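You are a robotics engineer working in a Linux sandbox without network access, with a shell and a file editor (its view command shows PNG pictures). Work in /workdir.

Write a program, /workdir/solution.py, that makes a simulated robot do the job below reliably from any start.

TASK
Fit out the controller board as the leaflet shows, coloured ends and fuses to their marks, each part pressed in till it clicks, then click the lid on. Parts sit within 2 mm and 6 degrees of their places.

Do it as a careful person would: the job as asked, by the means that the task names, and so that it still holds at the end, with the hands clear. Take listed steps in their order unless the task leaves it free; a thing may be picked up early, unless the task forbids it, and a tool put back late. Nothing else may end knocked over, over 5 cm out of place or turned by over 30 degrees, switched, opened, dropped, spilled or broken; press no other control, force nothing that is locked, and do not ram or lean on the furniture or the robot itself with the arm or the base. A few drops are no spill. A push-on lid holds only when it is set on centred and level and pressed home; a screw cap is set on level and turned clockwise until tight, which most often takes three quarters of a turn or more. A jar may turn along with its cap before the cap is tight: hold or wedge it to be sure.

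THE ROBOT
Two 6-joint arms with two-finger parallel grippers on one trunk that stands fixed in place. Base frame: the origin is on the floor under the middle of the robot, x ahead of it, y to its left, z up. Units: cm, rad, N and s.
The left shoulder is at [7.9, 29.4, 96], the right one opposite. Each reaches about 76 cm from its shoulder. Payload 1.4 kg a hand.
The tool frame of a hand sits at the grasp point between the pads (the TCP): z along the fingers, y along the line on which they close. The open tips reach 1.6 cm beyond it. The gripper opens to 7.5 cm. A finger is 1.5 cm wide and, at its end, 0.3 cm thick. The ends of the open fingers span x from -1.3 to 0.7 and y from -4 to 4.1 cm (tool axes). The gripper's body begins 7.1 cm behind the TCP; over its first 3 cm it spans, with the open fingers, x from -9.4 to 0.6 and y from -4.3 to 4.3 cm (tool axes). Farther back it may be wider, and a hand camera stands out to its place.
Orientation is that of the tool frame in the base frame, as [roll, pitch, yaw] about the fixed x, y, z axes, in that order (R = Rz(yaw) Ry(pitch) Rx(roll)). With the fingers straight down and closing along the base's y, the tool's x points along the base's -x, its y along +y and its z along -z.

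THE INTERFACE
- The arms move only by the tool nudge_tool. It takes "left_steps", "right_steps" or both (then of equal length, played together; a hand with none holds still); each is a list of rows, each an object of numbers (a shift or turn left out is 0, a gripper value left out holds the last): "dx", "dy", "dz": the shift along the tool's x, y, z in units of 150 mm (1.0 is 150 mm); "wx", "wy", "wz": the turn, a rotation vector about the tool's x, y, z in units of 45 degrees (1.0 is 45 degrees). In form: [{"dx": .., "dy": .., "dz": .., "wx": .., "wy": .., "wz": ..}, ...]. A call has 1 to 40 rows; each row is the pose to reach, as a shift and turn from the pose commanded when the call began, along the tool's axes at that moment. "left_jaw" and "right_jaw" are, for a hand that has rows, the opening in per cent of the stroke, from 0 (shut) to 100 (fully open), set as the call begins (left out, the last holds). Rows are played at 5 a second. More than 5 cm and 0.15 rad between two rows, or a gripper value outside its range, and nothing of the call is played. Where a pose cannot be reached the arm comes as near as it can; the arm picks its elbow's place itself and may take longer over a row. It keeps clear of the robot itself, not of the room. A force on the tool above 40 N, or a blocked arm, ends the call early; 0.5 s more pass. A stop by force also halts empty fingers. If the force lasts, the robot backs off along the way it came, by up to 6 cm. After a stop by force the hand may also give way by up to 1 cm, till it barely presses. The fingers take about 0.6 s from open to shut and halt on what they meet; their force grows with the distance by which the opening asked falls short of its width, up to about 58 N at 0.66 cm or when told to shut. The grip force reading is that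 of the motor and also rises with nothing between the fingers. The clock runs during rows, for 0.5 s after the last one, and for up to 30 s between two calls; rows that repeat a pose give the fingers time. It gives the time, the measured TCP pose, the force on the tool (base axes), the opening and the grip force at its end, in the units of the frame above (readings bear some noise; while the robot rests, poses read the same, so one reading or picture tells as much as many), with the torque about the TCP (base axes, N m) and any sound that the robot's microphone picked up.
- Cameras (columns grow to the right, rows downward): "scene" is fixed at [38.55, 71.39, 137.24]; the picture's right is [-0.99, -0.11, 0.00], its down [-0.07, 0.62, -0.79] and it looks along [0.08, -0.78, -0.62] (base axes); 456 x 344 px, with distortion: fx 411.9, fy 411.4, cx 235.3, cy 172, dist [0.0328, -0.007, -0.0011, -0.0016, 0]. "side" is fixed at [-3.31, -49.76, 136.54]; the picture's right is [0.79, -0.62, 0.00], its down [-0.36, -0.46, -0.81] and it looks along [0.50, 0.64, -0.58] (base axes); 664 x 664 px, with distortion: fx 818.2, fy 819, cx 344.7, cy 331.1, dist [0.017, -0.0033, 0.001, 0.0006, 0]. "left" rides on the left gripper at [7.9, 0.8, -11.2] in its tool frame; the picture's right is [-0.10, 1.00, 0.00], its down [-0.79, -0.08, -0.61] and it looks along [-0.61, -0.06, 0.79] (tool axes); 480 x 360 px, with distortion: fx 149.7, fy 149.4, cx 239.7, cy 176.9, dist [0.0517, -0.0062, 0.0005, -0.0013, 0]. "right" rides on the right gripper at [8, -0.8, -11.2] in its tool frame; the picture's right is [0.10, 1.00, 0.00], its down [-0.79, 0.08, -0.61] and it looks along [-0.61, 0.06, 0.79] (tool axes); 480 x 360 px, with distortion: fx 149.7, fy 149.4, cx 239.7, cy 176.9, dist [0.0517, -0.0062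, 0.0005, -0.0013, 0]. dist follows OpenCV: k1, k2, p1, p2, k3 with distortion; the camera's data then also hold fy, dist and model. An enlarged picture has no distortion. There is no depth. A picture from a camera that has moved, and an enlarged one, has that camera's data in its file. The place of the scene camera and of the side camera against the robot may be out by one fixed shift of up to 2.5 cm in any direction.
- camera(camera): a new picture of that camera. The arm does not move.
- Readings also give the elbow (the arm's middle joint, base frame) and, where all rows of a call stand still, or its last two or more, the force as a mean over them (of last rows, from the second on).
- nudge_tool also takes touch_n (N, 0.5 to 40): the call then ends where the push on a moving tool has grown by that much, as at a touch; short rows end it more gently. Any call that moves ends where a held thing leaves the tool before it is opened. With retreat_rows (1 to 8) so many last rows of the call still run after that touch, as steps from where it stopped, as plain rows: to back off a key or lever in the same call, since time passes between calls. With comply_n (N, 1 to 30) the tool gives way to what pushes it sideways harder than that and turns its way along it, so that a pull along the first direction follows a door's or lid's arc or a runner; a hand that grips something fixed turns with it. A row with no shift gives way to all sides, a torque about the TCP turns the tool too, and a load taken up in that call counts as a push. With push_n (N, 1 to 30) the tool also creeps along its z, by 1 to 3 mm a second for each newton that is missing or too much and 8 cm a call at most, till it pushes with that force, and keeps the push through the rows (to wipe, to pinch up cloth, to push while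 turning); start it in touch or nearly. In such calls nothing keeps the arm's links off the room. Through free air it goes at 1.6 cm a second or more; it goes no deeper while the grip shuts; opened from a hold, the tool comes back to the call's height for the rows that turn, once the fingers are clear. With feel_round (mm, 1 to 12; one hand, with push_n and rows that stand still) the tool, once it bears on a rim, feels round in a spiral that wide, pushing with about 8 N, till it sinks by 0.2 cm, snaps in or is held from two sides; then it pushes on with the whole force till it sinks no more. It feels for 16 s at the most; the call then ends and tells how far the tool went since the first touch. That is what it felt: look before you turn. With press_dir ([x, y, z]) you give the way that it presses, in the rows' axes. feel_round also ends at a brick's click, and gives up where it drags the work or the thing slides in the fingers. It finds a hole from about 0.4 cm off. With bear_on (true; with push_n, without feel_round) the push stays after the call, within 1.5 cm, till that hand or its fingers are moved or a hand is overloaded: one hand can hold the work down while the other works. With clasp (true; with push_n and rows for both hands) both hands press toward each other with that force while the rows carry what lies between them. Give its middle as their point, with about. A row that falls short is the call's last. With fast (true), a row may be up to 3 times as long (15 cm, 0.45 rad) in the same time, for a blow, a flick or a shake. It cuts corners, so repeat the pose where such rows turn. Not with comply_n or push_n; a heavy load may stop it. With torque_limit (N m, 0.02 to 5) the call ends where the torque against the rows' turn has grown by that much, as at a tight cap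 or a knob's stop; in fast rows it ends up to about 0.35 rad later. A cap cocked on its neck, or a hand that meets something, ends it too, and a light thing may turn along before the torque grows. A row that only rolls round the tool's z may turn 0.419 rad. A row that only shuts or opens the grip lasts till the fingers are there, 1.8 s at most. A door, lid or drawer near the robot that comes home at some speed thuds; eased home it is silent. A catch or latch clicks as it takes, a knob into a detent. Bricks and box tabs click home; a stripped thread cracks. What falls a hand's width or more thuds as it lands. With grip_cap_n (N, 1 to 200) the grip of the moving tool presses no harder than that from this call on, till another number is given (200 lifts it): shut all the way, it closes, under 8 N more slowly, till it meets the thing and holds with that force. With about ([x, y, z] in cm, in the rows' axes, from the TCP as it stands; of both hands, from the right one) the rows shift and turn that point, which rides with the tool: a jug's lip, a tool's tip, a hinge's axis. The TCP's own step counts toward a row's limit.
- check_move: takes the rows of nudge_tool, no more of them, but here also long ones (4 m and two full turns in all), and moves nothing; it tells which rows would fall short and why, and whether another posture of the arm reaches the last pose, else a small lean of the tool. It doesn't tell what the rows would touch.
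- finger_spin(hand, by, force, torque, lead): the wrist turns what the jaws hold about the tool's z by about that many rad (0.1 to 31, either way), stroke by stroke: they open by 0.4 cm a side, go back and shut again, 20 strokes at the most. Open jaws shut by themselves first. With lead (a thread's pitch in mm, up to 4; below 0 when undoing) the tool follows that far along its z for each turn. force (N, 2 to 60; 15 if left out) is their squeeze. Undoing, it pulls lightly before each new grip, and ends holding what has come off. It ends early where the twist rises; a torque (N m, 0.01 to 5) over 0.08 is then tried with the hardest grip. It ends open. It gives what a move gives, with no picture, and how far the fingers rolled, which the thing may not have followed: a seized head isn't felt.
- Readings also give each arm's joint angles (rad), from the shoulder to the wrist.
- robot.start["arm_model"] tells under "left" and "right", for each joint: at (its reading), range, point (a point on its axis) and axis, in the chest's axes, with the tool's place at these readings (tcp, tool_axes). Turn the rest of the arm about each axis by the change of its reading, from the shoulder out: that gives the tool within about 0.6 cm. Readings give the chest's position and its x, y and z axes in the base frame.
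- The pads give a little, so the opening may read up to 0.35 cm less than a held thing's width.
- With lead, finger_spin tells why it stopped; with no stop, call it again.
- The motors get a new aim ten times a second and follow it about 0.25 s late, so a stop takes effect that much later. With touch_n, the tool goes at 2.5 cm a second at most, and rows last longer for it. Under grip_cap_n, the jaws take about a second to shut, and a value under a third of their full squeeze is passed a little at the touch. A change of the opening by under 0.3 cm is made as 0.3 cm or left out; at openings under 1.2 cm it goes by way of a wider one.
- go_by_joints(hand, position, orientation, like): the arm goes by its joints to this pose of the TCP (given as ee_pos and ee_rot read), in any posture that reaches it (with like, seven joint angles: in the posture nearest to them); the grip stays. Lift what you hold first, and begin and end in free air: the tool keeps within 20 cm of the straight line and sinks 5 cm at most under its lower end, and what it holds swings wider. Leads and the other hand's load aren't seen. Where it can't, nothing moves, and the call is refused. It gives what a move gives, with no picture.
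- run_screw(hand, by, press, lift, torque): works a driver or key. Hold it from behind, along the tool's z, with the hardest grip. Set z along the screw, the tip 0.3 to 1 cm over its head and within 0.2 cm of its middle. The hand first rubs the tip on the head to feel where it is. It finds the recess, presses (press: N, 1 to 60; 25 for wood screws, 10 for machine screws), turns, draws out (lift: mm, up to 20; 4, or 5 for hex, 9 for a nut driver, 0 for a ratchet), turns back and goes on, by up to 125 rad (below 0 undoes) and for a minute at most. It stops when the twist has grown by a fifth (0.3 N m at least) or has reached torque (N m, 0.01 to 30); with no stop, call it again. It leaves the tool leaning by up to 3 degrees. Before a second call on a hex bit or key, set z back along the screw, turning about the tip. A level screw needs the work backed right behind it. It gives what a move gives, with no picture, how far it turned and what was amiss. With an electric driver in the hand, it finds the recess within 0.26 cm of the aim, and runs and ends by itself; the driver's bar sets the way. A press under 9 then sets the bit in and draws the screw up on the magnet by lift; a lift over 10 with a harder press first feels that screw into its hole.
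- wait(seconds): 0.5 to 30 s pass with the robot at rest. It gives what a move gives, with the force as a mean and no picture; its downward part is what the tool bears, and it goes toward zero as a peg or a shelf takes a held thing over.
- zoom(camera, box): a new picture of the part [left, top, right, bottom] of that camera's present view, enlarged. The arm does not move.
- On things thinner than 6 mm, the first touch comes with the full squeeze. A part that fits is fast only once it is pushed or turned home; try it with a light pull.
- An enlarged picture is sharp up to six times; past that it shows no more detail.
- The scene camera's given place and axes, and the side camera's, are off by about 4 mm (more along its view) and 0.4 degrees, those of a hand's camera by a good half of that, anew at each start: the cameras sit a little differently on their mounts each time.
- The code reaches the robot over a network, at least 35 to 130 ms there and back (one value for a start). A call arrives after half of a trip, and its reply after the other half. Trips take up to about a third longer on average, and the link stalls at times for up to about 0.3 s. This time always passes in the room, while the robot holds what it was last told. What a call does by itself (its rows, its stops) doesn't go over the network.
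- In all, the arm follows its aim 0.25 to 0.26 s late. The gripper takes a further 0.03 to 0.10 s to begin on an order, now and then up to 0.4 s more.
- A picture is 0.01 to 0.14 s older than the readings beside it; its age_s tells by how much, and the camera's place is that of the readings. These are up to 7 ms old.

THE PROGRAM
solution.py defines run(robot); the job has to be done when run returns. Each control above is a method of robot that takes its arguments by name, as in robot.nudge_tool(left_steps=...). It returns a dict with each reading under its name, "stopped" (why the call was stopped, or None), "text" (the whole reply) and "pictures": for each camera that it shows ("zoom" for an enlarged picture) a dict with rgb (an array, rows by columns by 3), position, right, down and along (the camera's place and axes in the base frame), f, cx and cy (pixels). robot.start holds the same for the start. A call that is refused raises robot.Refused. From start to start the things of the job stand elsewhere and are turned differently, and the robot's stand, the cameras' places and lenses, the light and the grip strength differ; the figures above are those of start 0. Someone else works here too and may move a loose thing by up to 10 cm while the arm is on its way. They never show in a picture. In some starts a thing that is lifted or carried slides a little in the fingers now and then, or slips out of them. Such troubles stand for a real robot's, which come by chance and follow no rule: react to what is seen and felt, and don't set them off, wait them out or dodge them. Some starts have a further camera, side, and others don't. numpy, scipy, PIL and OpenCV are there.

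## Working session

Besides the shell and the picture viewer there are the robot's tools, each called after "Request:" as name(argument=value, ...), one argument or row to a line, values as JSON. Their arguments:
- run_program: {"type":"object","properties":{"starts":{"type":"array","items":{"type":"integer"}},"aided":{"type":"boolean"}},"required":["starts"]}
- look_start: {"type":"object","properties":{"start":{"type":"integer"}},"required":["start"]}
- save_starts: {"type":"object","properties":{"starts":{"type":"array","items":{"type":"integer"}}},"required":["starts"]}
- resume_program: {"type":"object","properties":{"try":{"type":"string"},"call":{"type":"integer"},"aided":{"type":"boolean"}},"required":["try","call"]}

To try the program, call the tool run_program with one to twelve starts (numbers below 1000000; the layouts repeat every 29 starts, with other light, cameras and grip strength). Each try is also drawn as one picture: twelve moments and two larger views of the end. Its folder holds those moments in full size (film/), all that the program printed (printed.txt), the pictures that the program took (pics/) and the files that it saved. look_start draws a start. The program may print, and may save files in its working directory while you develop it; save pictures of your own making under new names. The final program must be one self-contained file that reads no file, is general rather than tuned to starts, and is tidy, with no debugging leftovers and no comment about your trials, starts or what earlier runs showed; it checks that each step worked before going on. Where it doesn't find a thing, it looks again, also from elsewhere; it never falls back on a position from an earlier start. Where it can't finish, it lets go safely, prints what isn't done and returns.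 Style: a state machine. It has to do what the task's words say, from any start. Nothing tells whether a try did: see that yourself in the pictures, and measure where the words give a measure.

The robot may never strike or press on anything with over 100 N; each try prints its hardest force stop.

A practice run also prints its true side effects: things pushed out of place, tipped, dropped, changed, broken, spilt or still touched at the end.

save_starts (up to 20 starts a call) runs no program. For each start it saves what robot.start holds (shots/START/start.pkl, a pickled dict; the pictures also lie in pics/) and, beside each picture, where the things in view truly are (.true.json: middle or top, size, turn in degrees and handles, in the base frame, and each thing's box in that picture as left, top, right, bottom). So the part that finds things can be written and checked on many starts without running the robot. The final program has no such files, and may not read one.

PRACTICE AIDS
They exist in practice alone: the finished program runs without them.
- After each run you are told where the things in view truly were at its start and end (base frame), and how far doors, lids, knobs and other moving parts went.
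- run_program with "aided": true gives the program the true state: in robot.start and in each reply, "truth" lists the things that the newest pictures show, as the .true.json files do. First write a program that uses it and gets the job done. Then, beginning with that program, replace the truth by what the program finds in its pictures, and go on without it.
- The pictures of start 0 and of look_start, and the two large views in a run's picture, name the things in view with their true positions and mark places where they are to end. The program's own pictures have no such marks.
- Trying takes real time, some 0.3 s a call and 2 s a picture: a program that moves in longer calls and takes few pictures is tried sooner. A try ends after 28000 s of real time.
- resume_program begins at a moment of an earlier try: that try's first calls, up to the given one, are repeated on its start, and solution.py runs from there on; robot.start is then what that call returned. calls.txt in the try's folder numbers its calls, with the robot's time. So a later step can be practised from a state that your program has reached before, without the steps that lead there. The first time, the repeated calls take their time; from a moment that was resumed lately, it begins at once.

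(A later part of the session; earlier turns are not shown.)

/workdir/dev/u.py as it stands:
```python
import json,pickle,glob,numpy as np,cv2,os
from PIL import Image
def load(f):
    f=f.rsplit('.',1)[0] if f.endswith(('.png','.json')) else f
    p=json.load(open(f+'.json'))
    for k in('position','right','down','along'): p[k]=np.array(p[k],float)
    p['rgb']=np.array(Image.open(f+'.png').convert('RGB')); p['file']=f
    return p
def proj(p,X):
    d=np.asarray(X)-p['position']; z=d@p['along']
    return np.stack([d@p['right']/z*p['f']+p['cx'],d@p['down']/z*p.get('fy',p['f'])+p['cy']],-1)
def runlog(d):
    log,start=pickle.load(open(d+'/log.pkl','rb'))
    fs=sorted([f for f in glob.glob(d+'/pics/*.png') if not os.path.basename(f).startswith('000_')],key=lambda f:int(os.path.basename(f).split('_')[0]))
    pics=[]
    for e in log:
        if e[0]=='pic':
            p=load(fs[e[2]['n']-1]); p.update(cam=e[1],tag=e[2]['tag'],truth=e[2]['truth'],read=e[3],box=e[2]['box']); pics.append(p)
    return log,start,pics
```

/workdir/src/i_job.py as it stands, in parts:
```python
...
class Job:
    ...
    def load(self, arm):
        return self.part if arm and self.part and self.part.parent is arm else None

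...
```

```bash
cd /workdir && cat src/b_shapes1.py; cat dev/trace.py; cat v/sm.py; cat v/pp.py
```

```text
# Every thing's origin is under its middle.  Its front (red end, screws, gold end) is -y.
CARD = 0.9
TRAY_FLOOR = 0.4
DRIVER_SOCKETS = [(3.2 * i, 3.8) for i in range(-2, 3)]
FUSE_SOCKETS = {"red": (-6.4, -0.2), "blue": (-2.8, -0.2)}
TERMINAL_SOCKETS = [(-6.4, -4.0), (-2.8, -4.0)]
RELAY_SOCKET = (1.4, -2.2)
RADIO_SOCKET = (6.0, -2.0)


def board_shape():
    solids = [block("slate", 0, 0, 19.75, 13.75, 0, 0.65, "none"), mark("grey", 0, 0, 19.75, 13.75, 0.7),
              *walls("slate", 0, 0, 18.92, 12.92, 0.4, 0.7, 1.265), *coping("grey", 18.12, 12.12, 0.4, 0.22, 1.265, 1.59),
              *walls("slate", 0, 0, 18.13, 12.13, 0.01, CARD, 1.59), block("laminate", 0, 0, 18.7, 12.7, 0.1, CARD, "none")]
    for x, y in DRIVER_SOCKETS:
        solids += [mark("red", x, 2.0, 2.2, 0.81, CARD), block("metal", x, y, 0.55, 0.55, CARD, 1.5, "none"),
                   block("metal", x, 5.55, 1.19, 0.5, CARD, 1.48, "none"), block("white", x, 5.55, 1.2, 0.51, 1.48, 1.49)]
        solids += [block("black", x + s * 0.635, y, 0.43, 2.27, CARD, 1.68) for s in (-1, 1)]
    for paint, (x, y) in FUSE_SOCKETS.items():
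        solids += [mark(paint, x, -0.39, 3.01, 2.19, CARD), block("black", x, y, 2.14, 0.77, CARD, 1.7)]
    for x, y in TERMINAL_SOCKETS:
        solids += walls("green", x, y, 2.33, 1.15, 0.12, 0.8, 1.88)
    x, y = RADIO_SOCKET
    solids += [mark("yellow", x, -4.8, 2.6, 0.81, CARD), block("black", x, y, 1.2, 1.2, CARD, 1.02),
               block("black", *RELAY_SOCKET, 1.61, 1.93, CARD, 1.68)]
    solids += [block("black", x + s * 1.14, y, 0.43, 3.32, CARD, 1.66) for s in (-1, 1)]
    return Shape(solids, 7)


def pin_rows(half_gap, count):
    solids = []
    for x in (-half_gap, half_gap):
        solids.append(block("black", x, 0, 0.23, count * 0.254 + 0.015, 0.6, 0.86))
        solids += [block("pins", x, (i - (count - 1) / 2) * 0.254, 0.064, 0.064, 0, 0.6, "none") for i in range(count)]
    return solids


def driver_shape():
    solids = [block("black", 0, 0, 1.51, 2.05, 0.86, 1.02), block("red", 0, -0.762, 1.08, 0.48, 1.02, 1.39),
              block("fins", 0, 0.3, 1.07, 1.39, 1.02, 1.3)]
    solids += [block("fins", 0.24 * i, 0.3, 0.113, 1.395, 1.02, 2.4) for i in range(-2, 3)]
    return Shape(solids + pin_rows(0.635, 8), 4)


def fuse_solids(paint):
    return [block(paint, 0, 0, 1.9, 0.515, 1.77, 1.9), block(paint, 0, 0, 1.83, 0.385, 0.72, 1.77),
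            *(block("metal", x, 0, 0.52, 0.08, 0, 0.72, "none") for x in (-0.47, 0.47))]


def holder_solids():
    return [block("black", 0, y, 2.375, 0.38, -0.06, 0.69) for y in (-0.32, 0.32)]


def terminal_shape():
    solids = [block("green", 0, -0.11, 2.08, 1.4, 0.82, 2.03, bevel=0.065), block("green", 0, 0, 1.9, 0.71, 0, 0.82, bevel=0.02),
              block("green", 0, -0.28, 0.28, 0.56, 0, 0.82)]
    return Shape(solids + [mark("black", (i - 1.5) * 0.508, 0.087, 0.35, 0.434, 2.03) for i in range(4)], 4)


def relay_shape():
    blades = [block("metal", x, y, 0.08, 0.5, 0, 0.6, "none") for x in (-0.6, 0.6) for y in (-0.5, 0.5)]
    return Shape([block("yellow", 0, 0, 1.8, 2.3, 0.6, 2.8, bevel=0.1), *blades], 4)


def radio_shape():
    solids = [block("purple", 0, -0.1, 2.6, 3.99, 0.83, 1.01), mark("gold", 0, -1.555, 2.23, 0.92, 1.01),
              block("metal", 0, 0.4, 1.74, 2.35, 1.01, 1.8, "all")]
    return Shape(solids + pin_rows(1.143, 12), 4)


def lid_shape():
    vents = [mark("black", s * (4.5 + 0.8 * i), 0, 0.266, 8.02, 4.34) for s in (-1, 1) for i in range(6)]
    return Shape([block("lid", 0, 0, 19.74, 13.78, 0, 4.25, "all", 0.03),
                  block("black", 0, 0, 5.0, 5.0, 4.25, 6.33, bevel=0.15), *vents], 7, 4.5)


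def tray_shape():
    return Shape([block("pink", 0, 0, 32.5, 26.0, 0, TRAY_FLOOR), *walls("pink", 0, 0, 32.5, 26.0, 0.4, TRAY_FLOOR, 1.1)], 8)


def finger_shape(opening):
    """Both fingers in the tool's axes, from their sections: z, rear x, front x, inner and outer y."""
    sections = [(1.48, -0.28, 0.45, 0.0, 0.36), (1.08, -0.8, 0.68, 0.0, 0.385), (-1.32, -2.47, 0.8, 0.0, 0.75),
                (-2.6, -3.98, 0.94, 0.16, 1.16), (-7.1, -9.0, 1.3, 0.3, 2.8)]
    solids = [block("finger", -4.4, 0, 10.0, 8.6, -10.1, -7.1, "none")]
    for sign in (-1, 1):
        for near, far in zip(sections, sections[1:]):
            corners = [(cut[1 + i], sign * (opening / 2 + cut[3 + j]), cut[0])
                       for i in (0, 1) for j in (0, 1) for cut in (far, near)]
            solids.append(("finger", corners, "outline" if far[0] > -3 else "none", 0.0))
    return Shape(solids, 5)


# ---- dev tracing
import re, pickle, time, sys, traceback
np.set_printoptions(precision=2, suppress=True, linewidth=200)
LOG=[]
def say(*a): LOG.append(' '.join(str(x) for x in a))
def tw(T):
    t=twist_of(T); return '[%5.2f %5.2f %5.2f|%4.1f %4.1f %4.1f]'%(*t[:3],*t[3:]/DEG)
def extra(r):
    return ' / '.join(l for l in r['text'].split('\n') if l and not l.startswith(('left_','right_','chest','time','left joints','right joints')))
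class Rec:
    def __init__(s, robot):
        s.robot=robot; s.start=robot.start; s.Refused=robot.Refused; s.log=[]; s.truth=robot.start.get('truth'); s.npic=0
    def strip(s,r):
        r=dict(r); r['pictures']={k:{a:b for a,b in p.items() if a!='rgb'} for k,p in (r.get('pictures') or {}).items()}; return r
    def __getattr__(s,n):
        def f(**k):
            r=getattr(s.robot,n)(**k); s.log.append((n,k,s.strip(r)))
            if r.get('truth'): s.truth=r['truth']
            if r.get('pictures'): s.npic+=1
            elif n=='nudge_tool':
                h='left' if 'left_steps' in k else 'right'
                s.last='F%s w%.2f'%(np.array(r.get(h+'_mean force',r[h+'_wrist_force'])).round(0),r[h+'_grip_width'])
                if extra(r) and not re.fullmatch("stops so far[^/]*",extra(r)): say('    !',len(s.log),extra(r)[:200])
            return r
        return f
    def save(s): pickle.dump((s.strip(s.start),s.log),open('rec.pkl','wb'))
JOB=[None]
def _trace(name):
    f=getattr(Job,name)
    def g(self):
        JOB[0]=self; say(' ',name,'#%d'%len(self.rig.robot.log)); r=f(self)
        t=self.transfer
        if name=='choose' and t and r.__name__=='approach':
            say('==',t.part.kind.name,t.arm.side,'head %d lean %d cost %.1f'%(round(yaw_of(t.grasp.tool@inv(DOWN))/DEG),round(t.grasp.lean/DEG),t.cost),'at',t.part.pose[:3,3].round(1),'to','slot' if t.slot else 'tray',(t.ground.pose@t.goal)[:2,3].round(1))
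        return r
    g.__name__=name; setattr(Job,name,g)
_n=list(Job.__dict__)
for n in _n[_n.index('calibrate'):]:
    if not n.startswith('_'): _trace(n)
_obs=Rig.observe
def _observe(self,arm,view,thing,*a,**k):
    f=_obs(self,arm,view,thing,*a,**k); j=JOB[0]
    s='    p%d %s %.2f/%d%s'%(self.robot.npic,thing.kind.name[:5] if thing.kind else 'board' if thing is j.scene.board else 'other',f.share,f.count,'' if f.found else ' MISS')
    if thing is j.part and j.transfer:
        G=j.transfer.grasp.tool
        if thing.parent is j.scene.table: s+=' tool'+tw(inv(thing.pose)@j.arm.pose@inv(G))
        else:
            if j.aim and norm(j.offset()[:2,3])<3: s+=' off'+tw(shift(*j.aim.aside)@j.offset())+(' aim%s'%j.aim.aside.round(2) if j.aim.misses else '')
            if thing.parent is j.arm: s+=' held'+tw(G@thing.local)
        s+=' '+self.robot.last
    elif thing is not j.scene.board or not j.transfer: s+=' at(%.1f %.1f %.2f %.0f)'%(*thing.pose[:3,3],yaw_of(thing.pose)/DEG)
    if LOG[-1].startswith('    p%d '%self.robot.npic): LOG[-1]+=s[s.index(' ',5):]
    else: say(s)
    return f
Rig.observe=_observe
_of=Rig.observe_fingers
def _ofn(self,arm):
    f=_of(self,arm); say('    p%d fingers %.2f/%d'%(self.robot.npic,f.share,f.count),arm.camera.local[:3,3]); return f
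Rig.observe_fingers=_ofn
_run=run
def run(robot):
    robot=Rec(robot); t0=time.process_time()
    try: _run(robot)
    except Exception: say(traceback.format_exc()); raise
    finally:
        say('cpu',time.process_time()-t0,'pics',robot.npic)
        if type(robot.robot).__name__!='Replay': robot.save(); open('trace.txt','w').write('\n'.join(LOG)+'\n')

OBS=[]
_obs2=Rig.observe
def _name(j,t):
    if t.kind: return t.kind.name+('+' if t.shape is not t.kind.shape else '')
    return 'board' if t is j.scene.board else 'tray' if t is j.scene.tray else 'holder'
def _observe2(self,arm,view,thing,*a,**k):
    j=JOB[0]; eye=inv(arm.camera.pose); g,r=thing.seen_from(arm.camera)
    o=dict(pic=self.robot.npic,call=len(self.robot.log),name=_name(j,thing),guess=g,spread=self.belief.spread(r),cam=arm.camera.pose,side=arm.side,
      others=[('fingers',eye@one.pose,one.opening) for one in (arm,self.other(arm))]+[(_name(j,t),eye@t.pose,t.parent is j.scene.board) for t in self.known(thing)],
      state=[l for l in LOG if re.match(r'  \w+ #',l)][-1].split()[0],held=thing.parent in self.arms,mine=thing is j.part)
    f=_obs2(self,arm,view,thing,*a,**k)
    o.update(T=f.T,share=f.share,count=f.count,found=f.found,after=thing.seen_from(arm.camera)[0]); OBS.append(o); return f
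Rig.observe=_observe2
_save=Rec.save
def _save2(s): _save(s); pickle.dump(OBS,open('obs.pkl','wb'))
Rec.save=_save2
import sys,re
for d in sys.argv[1:]:
    print(d); cur=''
    for l in open(d+'/trace.txt'):
        if l.startswith('=='):
            print(cur); w=l.split(); i=w.index('head'); cur=' %s %s%s/%s%s'%(w[1][:5],w[i-1][0].upper(),w[i+1],w[i+3],'>' if ' tray ' in l else ':')
        elif l.startswith('    p'): cur+='?' if 'MISS' in l else '.'
        elif l.startswith('    !'): cur+='*' if l.strip().endswith('heard: snap') and 'stop' not in l else '!{'+l.strip()[2:70]+'}'
        elif re.match(r'  \w+ #',l):
            n=l.split()[0]; cur+=' '+{'approach':'a','straddle':'s','take':'t','carry':'c','align':'A','press':'P','release':'r','inspect':'i','choose':'','set_down':'d','sight':'','retry':'~'}.get(n,n.upper())
        elif l.startswith('cpu'): cur+='\n '+l.strip()
    print(cur)
# pp.py run cols cell i j k / a:b:c  -> v/a.png montage of pictures by number (1-based)
import sys,glob,os
from PIL import Image, ImageDraw
d,cols,s=sys.argv[1],int(sys.argv[2]),int(sys.argv[3])
fs=sorted([f for f in glob.glob(d+'/pics/*.png') if not os.path.basename(f).startswith('000_')],key=lambda f:int(os.path.basename(f).split('_')[0]))
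idx=[]
for a in sys.argv[4:]: idx+=list(range(*map(int,a.split(':')))) if ':' in a else [int(a)]
idx=[i if i>0 else len(fs)+1+i for i in idx]
ims=[Image.open(fs[i-1]).convert('RGB') for i in idx]; ims=[im.resize((s,int(im.size[1]*s/im.size[0])),Image.LANCZOS) for im in ims]
h=max(im.size[1] for im in ims); W=Image.new('RGB',(s*cols,h*((len(ims)+cols-1)//cols)))
for i,im in enumerate(ims):
    ImageDraw.Draw(im).text((2,2),str(idx[i]),fill=(255,255,0)); W.paste(im,((i%cols)*s,(i//cols)*h))
W.save('/workdir/v/a.png')
```

```bash
cd /workdir && python3 v/sm.py runs/017_start61 runs/017_start66 runs/017_start68
```

```text
runs/017_start61
 CALIBRATE.. SURVEY.......... SEARCH........... 
 motor L90/25: a. s.... t. c . A... P....*. r i. 
 motor R90/10> a. s... t. c d. r i. 
 motor L90/10: a. s.... t. c . A.. P....*. r i. 
 motor R90/15> a. s... t. c d. r i. 
 motor L90/10: a. s... t. c . A.... P....*. r i. 
 motor R90/20> a. s... t. c d. r i. 
 motor L90/10: a. s... t. c . A.. P....*. r i. 
 motor R90/25> a. s... t. c d. r i. 
 motor L90/10: a. s... t. c . A..... P....*. r i. 
 blue L180/10: a. s.... t. c . A.. P....*. r i. 
 red L180/10: a. s... t. c . A.. P....*. r i. 
 termi L90/15: a. s.... t. c . A.. P...*. r i. 
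 termi L0/25: a. s... t. c ?..  c ?..  c ?..  c ? PUT_BACK c d. r i.  FINISH
 cpu 65.08896647899999 pics 196
runs/017_start66
 CALIBRATE.. SURVEY.......... SEARCH........... 
 motor L90/20: a. s.... t. c . A.. P....*. r i. 
 motor L90/30: a. s... t. c . A.. P....*. r i. 
 motor L90/30: a. s..... t. c . A.. P....*. r i. 
 motor R90/20> a. s... t. c d. r i. 
 motor L90/15: a. s... t. c . A.. P....*. r i. 
 motor R90/25> a. s... t. c d. r i. 
 motor L90/15: a. s... t. c . A...... P....*. r i. 
 red L180/10: a. s... t. c . A.. P....*. r i. 
 blue L180/10: a. s..... t. c . A... P....*. r i. 
 termi L0/10: a. s.... t. c . A.. P....*. r i. 
 termi L90/20: a. s.... t. c . A.. P....*. r i. 
 radio L90/20: a. s... t. c . A.. P....*. r i. 
 relay R-90/10> a? FORGET SEARCH. 
 relay L-90/20: a? FORGET SEARCH???. 
 relay L-90/20: a? FORGET SEARCH???. 
 relay L-90/20: a? FORGET SEARCH???. 
 relay L-90/20: a? FORGET SEARCH????. 
 relay L-90/20: a? PUT_BACK  FINISH
 cpu 80.857009172 pics 263
runs/017_start68
 CALIBRATE.. SURVEY.......... SEARCH........... 
 motor L0/20: a. s... t. c . A.. P.....*. r i. 
 motor L0/30: a. s.... t. c . A.. P.... ~ . A.. P....*. r i. 
 motor L90/30> a. s.... t. c d. r i. 
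 motor L-90/10: a. s... t. c . A... P.....*. r i. 
 motor R90/30> a. s... t. c d. r i. 
 motor L-90/10: a. s... t. c . A.. P....*. r i. 
 motor L90/35> a. s... t. c d. r i. 
 motor L-90/10: a. s... t. c . A.... P.....*. r i. 
 blue L180/10: a. s... t. c . A.. P.....*. r i. 
 red L180/10: a. s... t. c . A... P.....*. r i. 
 termi L0/10: a. s... t. c . A.. P....*. r i. 
 termi L0/15: a. s... t. c . A.. P....*. r i. 
 radio L0/15: a. s... t. c . A.. P. ~ . A.. P.... ~ . A... P.......... ~ . A??..!{499 stops so far: 1, the hardest at 40 N / stopped in row 4 (left ha} RECOVER!{501 stops so far: 2, the hardest at 40 N / stopped in row 5 (left ha} RECOVER!{503 stops so far: 3, the hardest at 40 N / stopped in row 6 (left ha} RECOVER!{505 stops so far: 4, the hardest at 40 N / stopped in row 4 (left ha} RECOVER!{507 stops so far: 5, the hardest at 40 N / stopped in row 4 (left ha} RECOVER PUT_BACK c d. r i.  FINISH
 cpu 65.933110278 pics 229
```

```bash
cd /workdir && grep -n "" runs/017_start68/trace.txt | sed -n '/== radio/,$p' | cut -c1-260 | cut -d: -f2-
```

```text
== radio module left head 0 lean 15 cost 0.5 at [42.9 -6.7 74.4] to slot [55.7 17.1]
  approach #427
    p193 radio 0.83/279 tool[-0.16 -0.19  3.69|-0.1  0.1  0.3] F[ 1. -1.  0.] w3.59
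  straddle #429
    p194 radio 0.76/278 tool[ 0.01 -0.00  1.79| 0.1  0.0 -0.1] F[-2.  3.  2.] w3.59
    p195 radio 0.72/246 tool[-0.01 -0.03  0.48|-0.0  0.1  0.0] F[-3.  3.  1.] w3.59
    p196 radio 0.71/233 tool[-0.02 -0.05 -0.10|-0.2  0.1  0.0] F[-4.  4.  1.] w3.59
  take #435
    p197 radio 0.91/260 held[-0.09  0.01  0.16| 0.3 -0.3 -0.2] F[ 0. -1. -3.] w2.30
  carry #438
  sight #439
    p198 board 0.85/409
  align #440
    p199 board 0.79/226 radio 0.88/229 off[ 0.08  0.06  1.69| 0.1 -0.2 -0.1] held[-0.09  0.01  0.16| 0.3 -0.3 -0.2] F[-4.  1.  1.] w2.30
    p200 board 0.83/202 radio 0.83/232 off[ 0.05  0.07  0.94| 0.2 -0.3 -0.0] held[-0.09  0.01  0.16| 0.3 -0.3 -0.2] F[-1.  0.  2.] w2.30
  press #444
    p201 board 0.84/198 radio 0.75/206 off[ 0.24  0.06  0.51| 0.0 -5.3  0.7] held[ 0.14 -0.02  0.09| 0.2 -5.5  0.5] F[-5.  2.  4.] w2.30
  retry #446
  sight #447
    p202 board 0.85/435
  align #448
    p203 board 0.84/219 radio 0.70/205 off[ 0.00  0.07  1.54| 0.3 -0.3  0.2] aim[-0.01  0.  ] held[ 0.14 -0.02  0.09| 0.2 -5.5  0.6] F[-8.  2.  0.] w2.30
    p204 board 0.87/207 radio 0.76/210 off[-0.01 -0.02  0.76| 0.0  0.2 -0.1] aim[-0.01  0.  ] held[ 0.14 -0.02  0.09| 0.2 -5.5  0.5] F[-4.  1.  1.] w2.30
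  press #452
    p205 board 0.89/208 radio 0.81/211 off[-0.09  0.02  0.45| 0.2  0.2 -0.1] aim[-0.01  0.  ] held[ 0.14 -0.02  0.09| 0.2 -5.5  0.5] F[-5.  1.  1.] w2.30
    p206 board 0.90/211 radio 0.76/207 off[-0.10  0.03  0.27| 0.1  0.4 -0.1] aim[-0.01  0.  ] held[ 0.14 -0.02  0.09| 0.2 -5.5  0.5] F[-10.   2.   0.] w2.30
    p207 board 0.88/228 radio 0.81/211 off[-0.25  0.17 -0.15| 0.3  0.6 -0.0] aim[-0.01  0.  ] held[ 0.14 -0.02  0.09| 0.2 -5.5  0.5] F[ 5. -2.  4.] w2.30
    p208 board 0.87/223 radio 0.80/215 off[-0.32  0.21 -0.01| 1.0 -1.2  0.7] aim[-0.01  0.  ] held[ 0.06  0.04  0.26| 1.1 -7.5  1.3] F[-5.  1.  9.] w2.30
  retry #460
  sight #461
    p209 board 0.84/496
  align #462
    p210 board 0.84/228 radio 0.86/237 off[ 0.05 -0.10  1.44|-1.1  7.5 -1.8] aim[ 0.38 -0.06] held[-0.09 -0.01  0.15|-0.2 -0.1 -0.4] F[-10.   2.   0.] w2.30
    p211 board 0.75/195 radio 0.82/215 off[ 0.89 -0.05  0.64| 0.0  0.1  0.1] aim[ 0.38 -0.06] held[-0.09 -0.01  0.15|-0.2 -0.1 -0.4] F[ 7. -2. -2.] w2.30
    p212 board 0.78/179 radio 0.83/230 off[ 0.39 -0.06  0.71| 0.1  0.0  0.2] aim[ 0.38 -0.06] held[-0.09 -0.01  0.15|-0.2 -0.1 -0.4] F[ 8. -2. -2.] w2.30
  press #468
    p213 board 0.77/181 radio 0.80/223 off[ 0.42 -0.10  0.49|-0.1 -0.1  0.1] aim[ 0.38 -0.06] held[-0.09 -0.01  0.15|-0.2 -0.1 -0.4] F[ 1. -0.  1.] w2.30
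    p214 board 0.79/180 radio 0.75/214 off[ 0.58 -0.04  0.25| 0.2 -4.8  0.9] aim[ 0.38 -0.06] held[ 0.13 -0.03  0.09|-0.3 -5.2  0.4] F[-8.  3.  1.] w2.30
    p215 board 0.82/201 radio 0.77/210 off[ 0.70 -0.11 -0.27| 1.0 -0.8  0.5] aim[ 0.38 -0.06] held[ 0.35 -0.09 -0.12| 0.5 -5.6  0.4] F[ 3. -1.  3.] w2.30
    p216 board 0.78/192 radio 0.73/205 off[ 0.72 -0.12 -0.31| 0.1 -0.6  0.3] aim[ 0.38 -0.06] held[ 0.35 -0.09 -0.12| 0.5 -5.6  0.4] F[ 3. -1. 10.] w2.30
    p217 board 0.77/189 radio 0.75/207 off[ 0.72 -0.11 -0.30| 0.2 -0.7  0.2] aim[ 0.38 -0.06] held[ 0.35 -0.09 -0.12| 0.5 -5.6  0.4] F[-4.  0. 13.] w2.30
    p218 board 0.79/197 radio 0.74/204 off[ 0.72 -0.11 -0.30| 0.0 -1.0  0.2] aim[ 0.38 -0.06] held[ 0.35 -0.09 -0.12| 0.5 -5.6  0.4] F[ 3. -1. 18.] w2.30
    p219 board 0.78/190 radio 0.70/208 off[ 0.57 -0.07 -0.15|-1.0 -0.2 -0.1] aim[ 0.38 -0.06] held[ 0.19 -0.05  0.02|-0.5 -4.9  0.1] F[ 2. -1. 20.] w2.30
    p220 board 0.80/204 radio 0.74/205 off[ 0.72 -0.10 -0.30| 0.2 -2.1  0.1] aim[ 0.38 -0.06] held[ 0.37 -0.10 -0.08|-0.3 -6.9  0.4] F[-3.  1. 22.] w2.30
    p221 board 0.76/191 radio 0.75/211 off[ 0.69 -0.10 -0.33| 0.1 -0.8  0.2] aim[ 0.38 -0.06] held[ 0.37 -0.10 -0.08|-0.3 -6.9  0.4] F[-2. -0. 24.] w2.30
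    p222 board 0.76/188 radio 0.78/229 off[ 0.59 -0.06 -0.21|-0.8 -3.6 -0.2] aim[ 0.38 -0.06] held[ 0.29 -0.06  0.11|-0.9 -9.9 -0.0] F[ 1. -2. 27.] w2.30
  retry #488
  sight #489
    p223 board 0.82/453
  align #490
    p224 board 0.09/25 MISS radio 0.72/201 off[ 0.18  0.15  1.53| 0.3  4.6 -0.2] aim[ 0.38 -0.06] held[ 0.05 -0.01  0.23|-0.5 -5.4 -0.3] F[-8.  2.  1.] w2.30
    p225 board 0.27/62 MISS radio 0.65/187 off[ 0.61 -0.04  0.68|-0.4 -3.9  0.2] aim[ 0.38 -0.06] held[ 0.28 -0.06  0.12|-1.2 -9.6 -0.1] F[ 9. -2. -1.] w2.30
    p226 board 0.81/220 radio 0.69/191 off[ 0.49  0.11  0.06|-0.0 -1.3  0.1] aim[ 0.38 -0.06] held[ 0.28 -0.06  0.12|-1.2 -9.6 -0.1] F[-6.  2.  3.] w2.30
    p227 board 0.88/280 radio 0.68/167 off[-0.33  0.34  0.83| 1.3 -0.8  0.4] aim[ 0.38 -0.06] held[ 0.42 -0.08  0.02| 0.0 -10.8  0.3] F[-8.  2.  0.] w2.30
    ! 499 stops so far: 1, the hardest at 40 N / stopped in row 4 (left hand): the force on the tool passed its limit at 40 N (the readings are from after the stop); the commanded pose is now the measured one
  recover #499
    ! 501 stops so far: 2, the hardest at 40 N / stopped in row 5 (left hand): the force on the tool passed its limit at 40 N (the readings are from after the stop); the commanded pose is now the measured one
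  recover #501
    ! 503 stops so far: 3, the hardest at 40 N / stopped in row 6 (left hand): the force on the tool passed its limit at 40 N (the readings are from after the stop); the commanded pose is now the measured one
  recover #503
    ! 505 stops so far: 4, the hardest at 40 N / stopped in row 4 (left hand): the force on the tool passed its limit at 40 N (the readings are from after the stop); the commanded pose is now the measured one
  recover #505
    ! 507 stops so far: 5, the hardest at 40 N / stopped in row 4 (left hand): the force on the tool passed its limit at 40 N (the readings are from after the stop); the commanded pose is now the measured one
  recover #507
  put_back #507
  carry #507
  set_down #508
    p228 radio 0.93/275 off[-0.30  0.51  3.79|-0.2  4.3 -0.9] held[-0.24 -0.03  0.16|-1.0  3.6 -0.4] F[ 3. -3.  0.] w2.32
  release #516
  inspect #519
    p229 radio 0.85/307 tool[ 0.15  0.57  3.47| 3.1 -4.4 -0.5] F[-5.  5. -1.] w3.21
  choose #520
  finish #520
cpu 65.933110278 pics 229
```

```bash
cd /workdir && ls runs/017_start66 runs/017_start66/film; grep -n "relay" runs/017_start66/trace.txt | cut -c1-200 | head -20; grep "^==" runs/017_start66/trace.txt; cat runs/017_start66/printed.txt
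```

```text
runs/017_start66:
calls.txt
film
film.png
obs.pkl
pics
printed.txt
rec.pkl
solution.py
trace.txt

runs/017_start66/film:
00_0s.png
01_46s.png
02_70s.png
03_111s.png
04_158s.png
05_198s.png
06_291s.png
07_364s.png
08_502s.png
09_696s.png
10_776s.png
11_913s.png
16:    p17 relay 0.98/53 at(50.5 -10.7 74.33 90)
332:== relay right head -90 lean 10 cost 2.5 at [ 50.5 -10.7  74.4] to tray [41.3 -5.5]
334:    p194 relay 0.00/0 MISS tool[ 0.17 -0.22  3.88|-0.2 -0.2  0.1] F[-0. -0.  2.] w2.99
337:    p196 relay 0.56/32 tool[-13.32  4.29 19.84|-7.6 -2.9 40.9] F[6. 3. 1.] w7.45
339:== relay left head -90 lean 20 cost 0.1 at [50.3 -1.8 74.4] to slot [49.9 14.9]
341:    p197 relay 0.37/46 MISS tool[ 0.05  0.39  3.89| 0.1  1.6 -179.5] F[-7.  6.  0.] w2.99
344:    p199 relay 0.40/29 MISS tool[ 8.46 -1.36 19.77| 1.0 -1.8 -105.8] F[ 6. -4.  2.] w7.46
345:    p202 relay 0.42/30 MISS tool[ 8.44 -1.35 19.77| 1.0 -1.8 -105.8] F[ 6. -4.  2.] w7.46
346:    p204 relay 0.43/31 MISS tool[ 8.46 -1.36 19.77| 1.0 -1.8 -105.8] F[ 6. -4.  2.] w7.46
347:    p212 relay 0.51/35 tool[26.12 35.38 19.50|19.7  3.2 16.7] F[-6. -4. -3.] w7.45
349:== relay left head -90 lean 20 cost 0.1 at [50.3 -1.5 74.4] to slot [49.9 14.9]
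351:    p213 relay 0.52/66 MISS tool[-0.01 -0.42  3.87|-0.9 -0.1  0.2] F[-7.  6.  0.] w3.06
354:    p215 relay 0.44/32 MISS tool[ 8.72 -1.55 19.72| 1.5 -2.4 -105.3] F[ 1. -0. -2.] w7.46
355:    p218 relay 0.44/32 MISS tool[ 8.72 -1.56 19.72| 1.5 -2.4 -105.3] F[ 1. -0. -2.] w7.46
356:    p225 relay 0.35/24 MISS tool[23.82 25.40 20.12| 1.6 -2.3 -102.0] F[ 1. -0. -2.] w7.46
357:    p228 relay 0.51/36 tool[26.06 35.41 19.64|19.7  3.2 16.8] F[-6. -5. -2.] w7.45
359:== relay left head -90 lean 20 cost 0.1 at [50.3 -1.5 74.4] to slot [49.9 14.9]
361:    p229 relay 0.52/65 MISS tool[-0.13 -0.33  3.91|-0.8  0.0  0.3] F[-7.  6.  0.] w3.06
364:    p231 relay 0.44/32 MISS tool[ 8.63 -1.41 19.87| 1.2 -1.6 -105.6] F[ 5. -4.  1.] w7.50
365:    p234 relay 0.47/34 MISS tool[ 8.66 -1.41 19.87| 1.2 -1.6 -105.6] F[ 5. -4.  1.] w7.50
== motor driver left head 90 lean 20 cost 0.1 at [51.1 -0.6 74.3] to slot [56.8 21.5]
== motor driver left head 90 lean 30 cost 1.1 at [56.  -0.5 74.2] to slot [56.3 18.4]
== motor driver left head 90 lean 30 cost 1.1 at [51.2 -5.6 74.3] to slot [55.8 15.2]
== motor driver right head 90 lean 20 cost 2.7 at [ 56.1 -10.6  74.2] to tray [41.2 -5.5]
== motor driver left head 90 lean 15 cost 0.0 at [41.3 -5.5 74.3] to slot [55.3 12. ]
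== motor driver right head 90 lean 25 cost 3.0 at [56.  -5.6 74.3] to tray [41.2 -5.5]
== motor driver left head 90 lean 15 cost 0.1 at [41.3 -5.6 74.3] to slot [54.9  8.9]
== red fuse left head 180 lean 10 cost 0.0 at [36.8 -0.7 74.5] to slot [53.1 22.2]
== blue fuse left head 180 lean 10 cost 0.0 at [36.8 -5.7 74.5] to slot [52.5 18.9]
== terminal block left head 0 lean 10 cost 0.0 at [45.9 -0.7 74.5] to slot [49.3 23. ]
== terminal block left head 90 lean 20 cost 0.1 at [46.  -5.7 74.5] to slot [48.8 19.6]
== radio module left head 90 lean 20 cost 0.2 at [ 40.4 -10.8  74.5] to slot [49.3 10.6]
== relay right head -90 lean 10 cost 2.5 at [ 50.5 -10.7  74.4] to tray [41.3 -5.5]
== relay left head -90 lean 20 cost 0.1 at [50.3 -1.8 74.4] to slot [49.9 14.9]
== relay left head -90 lean 20 cost 0.1 at [50.3 -1.5 74.4] to slot [49.9 14.9]
== relay left head -90 lean 20 cost 0.1 at [50.3 -1.5 74.4] to slot [49.9 14.9]
== relay left head -90 lean 20 cost 0.1 at [50.4 -1.5 74.5] to slot [49.9 14.9]
== relay left head -90 lean 20 cost 0.1 at [50.4 -1.4 74.5] to slot [49.9 14.9]
Stopped: the relay is not where it was seen.
Not fitted: relay, lid
```

View /workdir/runs/017_start66/film.png

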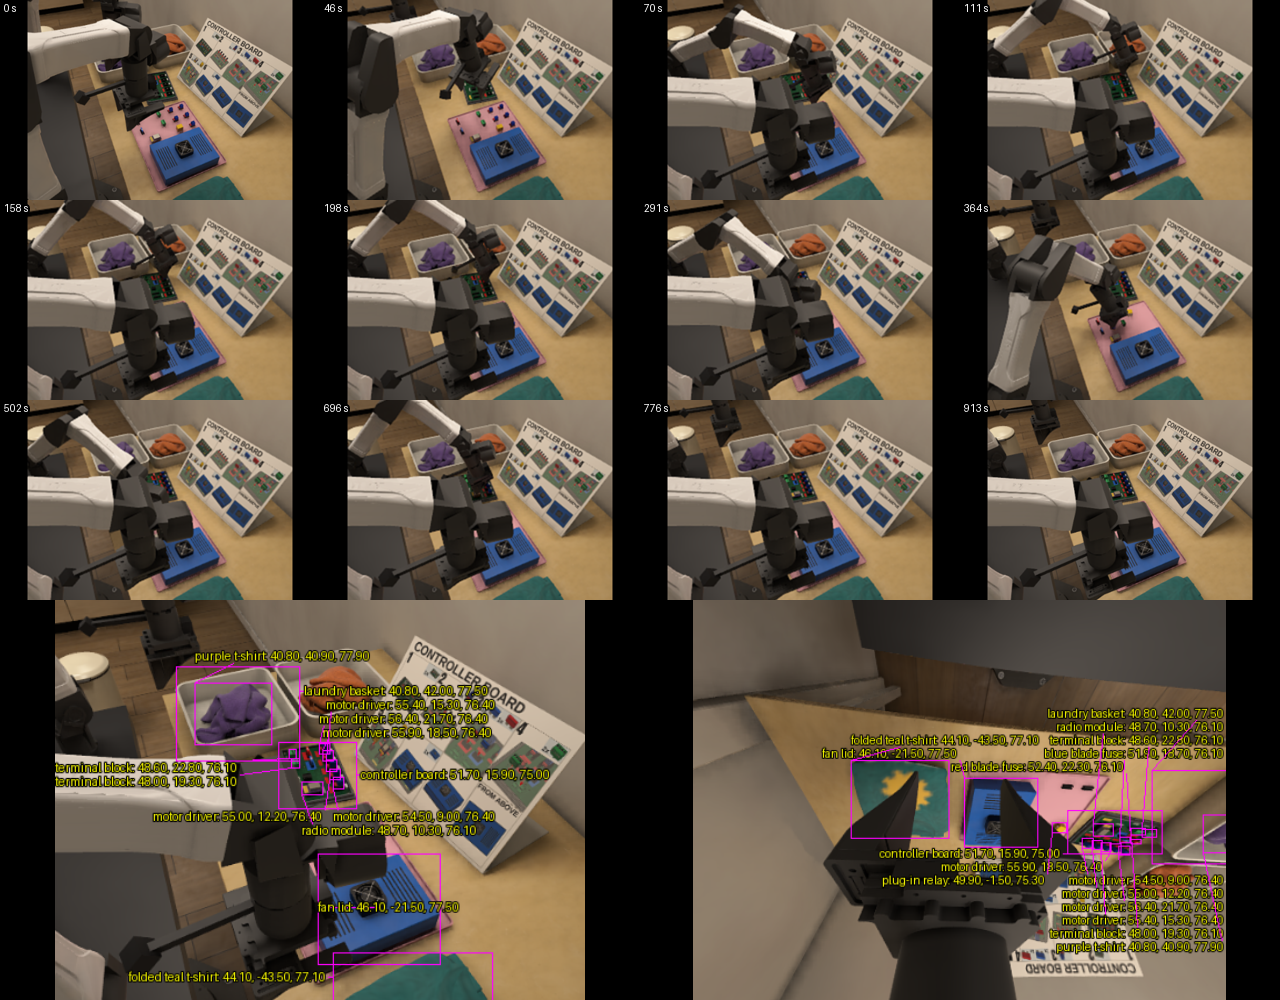

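```bash
cd /workdir && sed -n '/== termi/,/== relay left/p' runs/017_start66/trace.txt | grep -E "==|approach|p[0-9]+" | cut -c1-110 | awk 'NR%1==0' | grep -E "==|tool" ; python3 v/pp.py runs/017_start66 4 400 178 179 180 181 194 195 196 197 198 213 229 230
```

```text
== terminal block left head 0 lean 10 cost 0.0 at [45.9 -0.7 74.5] to slot [49.3 23. ]
    p150 termi 0.94/152 tool[-0.23  0.05  3.67| 0.0  0.7  0.5] F[-2.  2. -1.] w2.63
    p151 termi 0.93/185 tool[ 0.05  0.09  1.73| 0.2  0.1  0.0] F[-0.  1.  2.] w2.63
    p152 termi 0.94/194 tool[-0.01 -0.04  0.59| 0.2  0.1  0.0] F[-0.  1.  2.] w2.63
    p153 termi 0.94/191 tool[ 0.04 -0.03  0.16| 0.1  0.0  0.0] F[-1.  1.  2.] w2.63
    p154 termi 0.94/191 tool[-0.02 -0.09  0.02|-0.0  0.1 -0.1] F[ 1. -1.  2.] w2.63
== terminal block left head 90 lean 20 cost 0.1 at [46.  -5.7 74.5] to slot [48.8 19.6]
    p165 termi 0.91/134 tool[ 0.00  0.14  3.91|-0.1  0.2  0.1] F[-6.  8.  0.] w3.30
    p166 termi 0.93/188 tool[-0.16 -0.09  1.50|-0.4  0.4  0.1] F[-0.  0.  1.] w3.30
    p167 termi 0.94/179 tool[-0.02  0.06  0.57| 0.0  0.0  0.1] F[-1.  1.  2.] w3.30
    p168 termi 0.91/148 tool[ 0.09  0.17  0.18| 0.3 -0.1  0.1] F[-1.  0.  2.] w3.30
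    p169 termi 0.85/163 tool[-0.09 -0.05 -0.06|-0.0  0.1  0.0] F[ 1. -0.  1.] w3.30
== radio module left head 90 lean 20 cost 0.2 at [ 40.4 -10.8  74.5] to slot [49.3 10.6]
    p180 radio 0.75/214 tool[ 0.08  0.14  3.84| 0.3  0.2 -0.1] F[-6.  8.  0.] w2.88
    p181 radio 0.72/247 tool[-0.08  0.00  1.58| 0.0  0.2  0.0] F[ 1. -1.  1.] w2.88
    p182 radio 0.75/254 tool[ 0.05  0.07  0.63| 0.2 -0.2  0.0] F[-0.  0.  2.] w2.88
    p183 radio 0.78/260 tool[-0.03 -0.01  0.03| 0.1 -0.1  0.1] F[-1.  2.  2.] w2.88
== relay right head -90 lean 10 cost 2.5 at [ 50.5 -10.7  74.4] to tray [41.3 -5.5]
    p194 relay 0.00/0 MISS tool[ 0.17 -0.22  3.88|-0.2 -0.2  0.1] F[-0. -0.  2.] w2.99
    p196 relay 0.56/32 tool[-13.32  4.29 19.84|-7.6 -2.9 40.9] F[6. 3. 1.] w7.45
== relay left head -90 lean 20 cost 0.1 at [50.3 -1.8 74.4] to slot [49.9 14.9]
```

View /workdir/v/a.png

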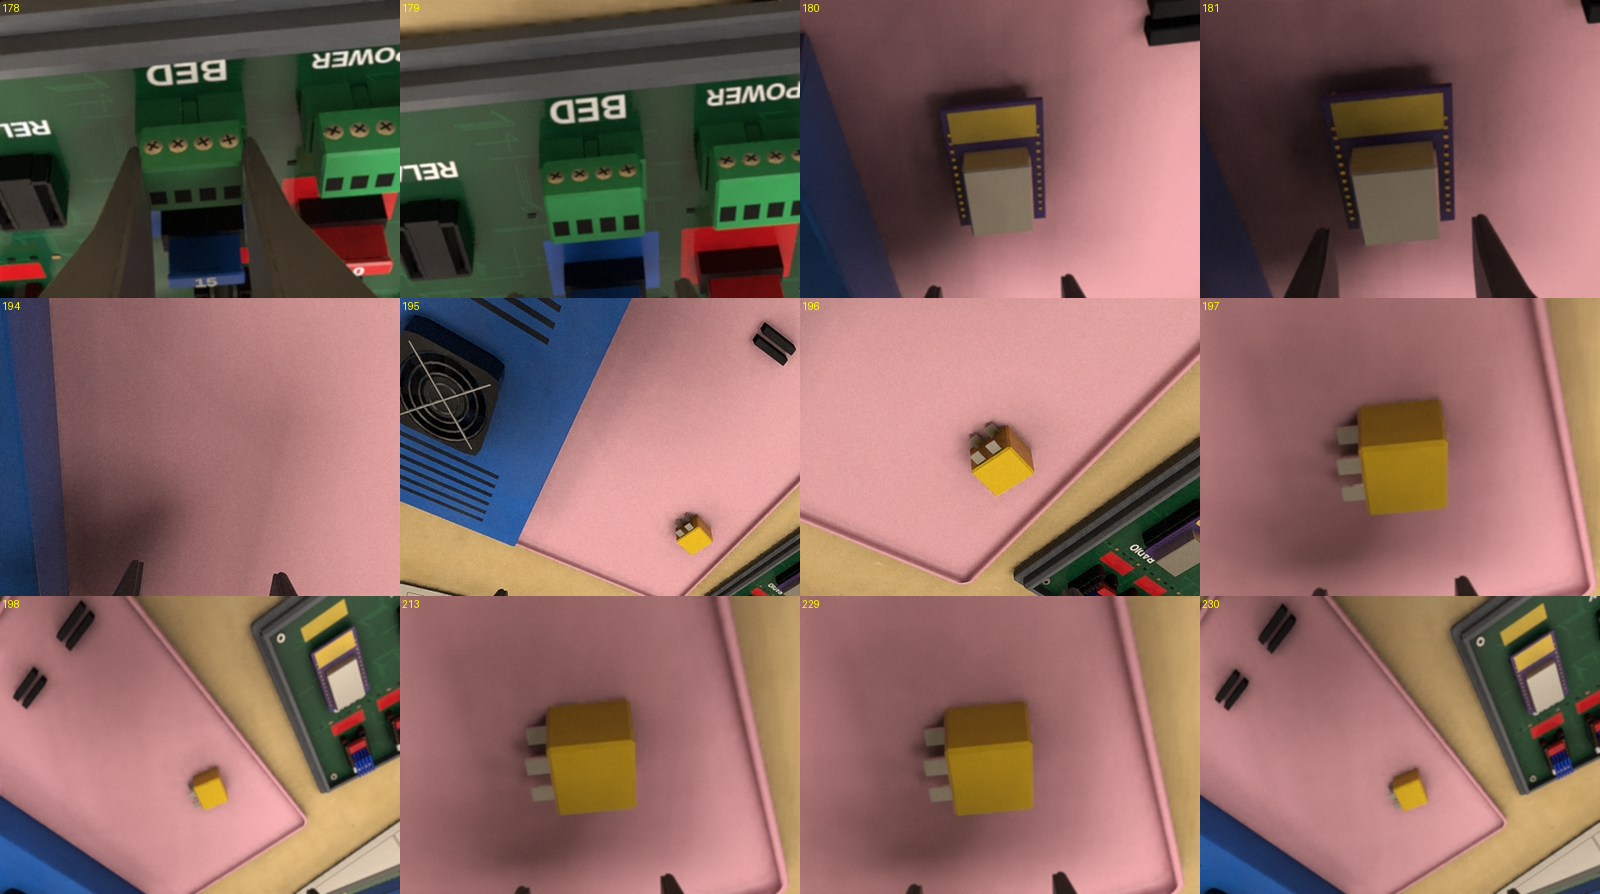

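```bash
cd /workdir && cat dev/lib.py | head -60; cat > v/t50.py <<'E'
import sys,glob,os,pickle,numpy as np,cv2
from PIL import Image
d=sys.argv[1]
st,log=pickle.load(open(d+'/rec.pkl','rb'))
fs=sorted([f for f in glob.glob(d+'/pics/*.png') if not os.path.basename(f).startswith('000_')],key=lambda f:int(os.path.basename(f).split('_')[0]))
k=0;t=0
for i,(n,a,r) in enumerate(log):
    t=r.get('time',t)
    if not r['pictures']: continue
    p=r['pictures']['zoom']; im=np.array(Image.open(fs[k]).convert('RGB')).astype(float); k+=1
    m=(im[...,0]>90)&(im[...,1]>0.62*im[...,0])&(im[...,2]<0.3*im[...,0])
    nl,lab,stats,cen=cv2.connectedComponentsWithStats(np.uint8(m))
    out=[]
    for j in range(1,nl):
        if stats[j,4]<150: continue
        ray=np.array(p['right'])*(cen[j,0]-p['cx'])/p['f']+np.array(p['down'])*(cen[j,1]-p['cy'])/p['f']+np.array(p['along'])
        P=np.array(p['position'])+ray*(76.5-p['position'][2])/ray[2]
        if 46<P[0]<56 and -14<P[1]<3: out.append((P[:2].round(1).tolist(),int(stats[j,4])))
    if out: print(k,'call',i,'t',t,a['camera'],out)
E
python3 v/t50.py runs/017_start66
```

```text
import sys,glob,os,json,pickle,time
sys.path.insert(0,'/workdir/dev')
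from u import load
from PIL import Image
from types import SimpleNamespace as NS
exec(compile(''.join(open(f).read() for f in sorted(glob.glob('/workdir/src/*.py'))),'solution.py','exec'))
np.set_printoptions(precision=2,suppress=True,linewidth=200)
_s=open('/workdir/dev/pm.py').read(); exec(_s[_s.index('def tpose'):])
def pics(d): return sorted([f for f in glob.glob(d+'/pics/*.png') if not os.path.basename(f).startswith('000_')],key=lambda f:int(os.path.basename(f).split('_')[0]))
LAY=pickle.load(open('/workdir/dev/layouts.pkl','rb'))
def xyy(T): return '(%.1f %.1f %.2f %.0f)'%(*T[:3,3],yaw_of(T)/DEG)
def SH():
    S={k.name:k.shape for k in (DRIVER,TERMINAL,RELAY,RADIO,LID,*FUSES.values())}
    S.update({k.name+'+':k.upright for k in FUSES.values()}); S.update(board=board_shape(),tray=tray_shape(),holder=Shape(holder_solids())); return S
SHAPES=SH()
def obs(d):
    O=pickle.load(open(d+'/obs.pkl','rb')); fs=pics(d)
    return [NS(file=fs[o['pic']-1],run=d,**o) for o in O]
def vw(o): return View(load(o.file),o.cam)
def oth(o): return [(finger_shape(x),T) if n=='fingers' else (SHAPES[n],T) for n,T,x in o.others]
def tws(T):
    t=twist_of(T); return '[%5.2f %5.2f %5.2f|%4.1f %4.1f %4.1f]'%(*t[:3],*t[3:]/DEG)
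1 call 2 t 7.4 right [([50.5, -11.2], 783)]
4 call 9 t 22.8 left [([52.1, -13.0], 510)]
7 call 15 t 36.5 right [([50.4, -11.5], 212)]
8 call 16 t 36.5 right [([50.6, -11.4], 399)]
57 call 107 t 175.4 left [([51.7, -12.7], 4778)]
63 call 120 t 188.9 left [([53.3, -12.7], 304)]
73 call 143 t 242.0 right [([51.1, -9.6], 5558)]
74 call 145 t 244.6 right [([51.2, -9.6], 7186)]
75 call 147 t 246.4 right [([51.1, -9.5], 8742)]
76 call 149 t 247.8 right [([51.2, -9.7], 8639)]
77 call 152 t 252.2 right [([51.7, -9.1], 389)]
78 call 154 t 256.7 right [([50.8, -9.9], 249), ([51.4, -11.0], 1017)]
94 call 196 t 344.9 right [([50.6, -1.5], 728)]
106 call 228 t 399.9 left [([50.5, -1.6], 1009)]
150 call 324 t 561.9 left [([50.3, -3.5], 9638)]
151 call 326 t 564.3 left [([49.6, -3.3], 6804)]
152 call 328 t 566.0 left [([49.5, -3.2], 5732)]
153 call 330 t 567.4 left [([49.5, -3.1], 5240)]
154 call 332 t 568.8 left [([49.6, -3.2], 5119)]
155 call 335 t 572.8 left [([49.8, -3.3], 6228)]
165 call 357 t 615.5 left [([49.6, -3.0], 6122)]
166 call 359 t 617.9 left [([49.1, -3.1], 4948)]
167 call 361 t 619.6 left [([48.8, -3.0], 4289)]
168 call 363 t 621.2 left [([48.8, -2.9], 4124)]
169 call 365 t 622.6 left [([48.5, -3.0], 2237)]
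170 call 368 t 626.7 left [([49.9, -2.9], 7681)]
185 call 401 t 684.8 left [([51.6, -2.9], 411)]
195 call 424 t 733.6 right [([50.3, -1.7], 813)]
196 call 425 t 733.6 right [([50.3, -1.7], 2416)]
197 call 428 t 747.2 left [([49.8, -2.9], 12724)]
198 call 430 t 752.0 left [([51.5, -4.1], 1213)]
199 call 431 t 752.0 left [([51.5, -4.1], 4328)]
200 call 432 t 752.0 left [([51.4, -4.1], 255)]
201 call 433 t 752.0 left [([51.6, -4.2], 3162)]
202 call 434 t 752.0 left [([51.7, -4.2], 3642)]
203 call 435 t 752.0 left [([51.4, -4.1], 339)]
204 call 436 t 752.0 left [([51.6, -4.2], 4027)]
205 call 437 t 752.0 left [([51.6, -4.2], 2873)]
211 call 445 t 769.4 right [([49.9, -1.4], 990)]
212 call 446 t 769.4 right [([50.0, -1.3], 3375)]
213 call 449 t 785.2 left [([49.8, -2.9], 12455)]
214 call 451 t 790.2 left [([51.5, -4.1], 1155)]
215 call 452 t 790.2 left [([51.8, -4.2], 3465)]
216 call 453 t 790.2 left [([51.4, -4.1], 264)]
217 call 454 t 790.2 left [([51.6, -4.1], 3144)]
218 call 455 t 790.2 left [([51.7, -4.2], 3792)]
219 call 456 t 790.2 left [([51.5, -4.1], 342)]
220 call 457 t 790.2 left [([51.7, -4.2], 2559)]
227 call 466 t 808.9 right [([49.9, -1.4], 997)]
228 call 467 t 808.9 right [([50.0, -1.4], 3467)]
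229 call 470 t 824.6 left [([49.8, -2.9], 12342)]
230 call 472 t 829.8 left [([51.6, -4.0], 1115)]
231 call 473 t 829.8 left [([51.8, -4.0], 3756)]
232 call 474 t 829.8 left [([51.5, -3.9], 250)]
233 call 475 t 829.8 left [([51.6, -4.0], 3162)]
234 call 476 t 829.8 left [([51.9, -4.1], 3526)]
235 call 477 t 829.8 left [([51.5, -3.9], 332)]
236 call 478 t 829.8 left [([51.8, -4.0], 3753)]
237 call 479 t 829.8 left [([51.7, -4.0], 2729)]
244 call 488 t 849.0 right [([49.9, -1.4], 1001)]
245 call 489 t 849.0 right [([50.0, -1.4], 3480)]
246 call 492 t 864.7 left [([49.8, -2.9], 12595)]
247 call 494 t 869.8 left [([51.5, -4.1], 1173)]
248 call 495 t 869.8 left [([51.6, -4.1], 3887)]
249 call 496 t 869.8 left [([51.4, -4.1], 258)]
250 call 497 t 869.8 left [([51.7, -4.2], 2913)]
251 call 498 t 869.8 left [([51.8, -4.2], 3472), ([50.2, -3.4], 209)]
252 call 499 t 869.8 left [([51.4, -4.1], 338)]
253 call 500 t 869.8 left [([51.7, -4.1], 2713)]
254 call 501 t 869.8 left [([51.6, -4.1], 3882)]
261 call 510 t 889.2 right [([49.9, -1.4], 1003)]
262 call 511 t 889.2 right [([50.0, -1.3], 3515)]
263 call 514 t 904.9 left [([49.8, -2.9], 12070)]
```

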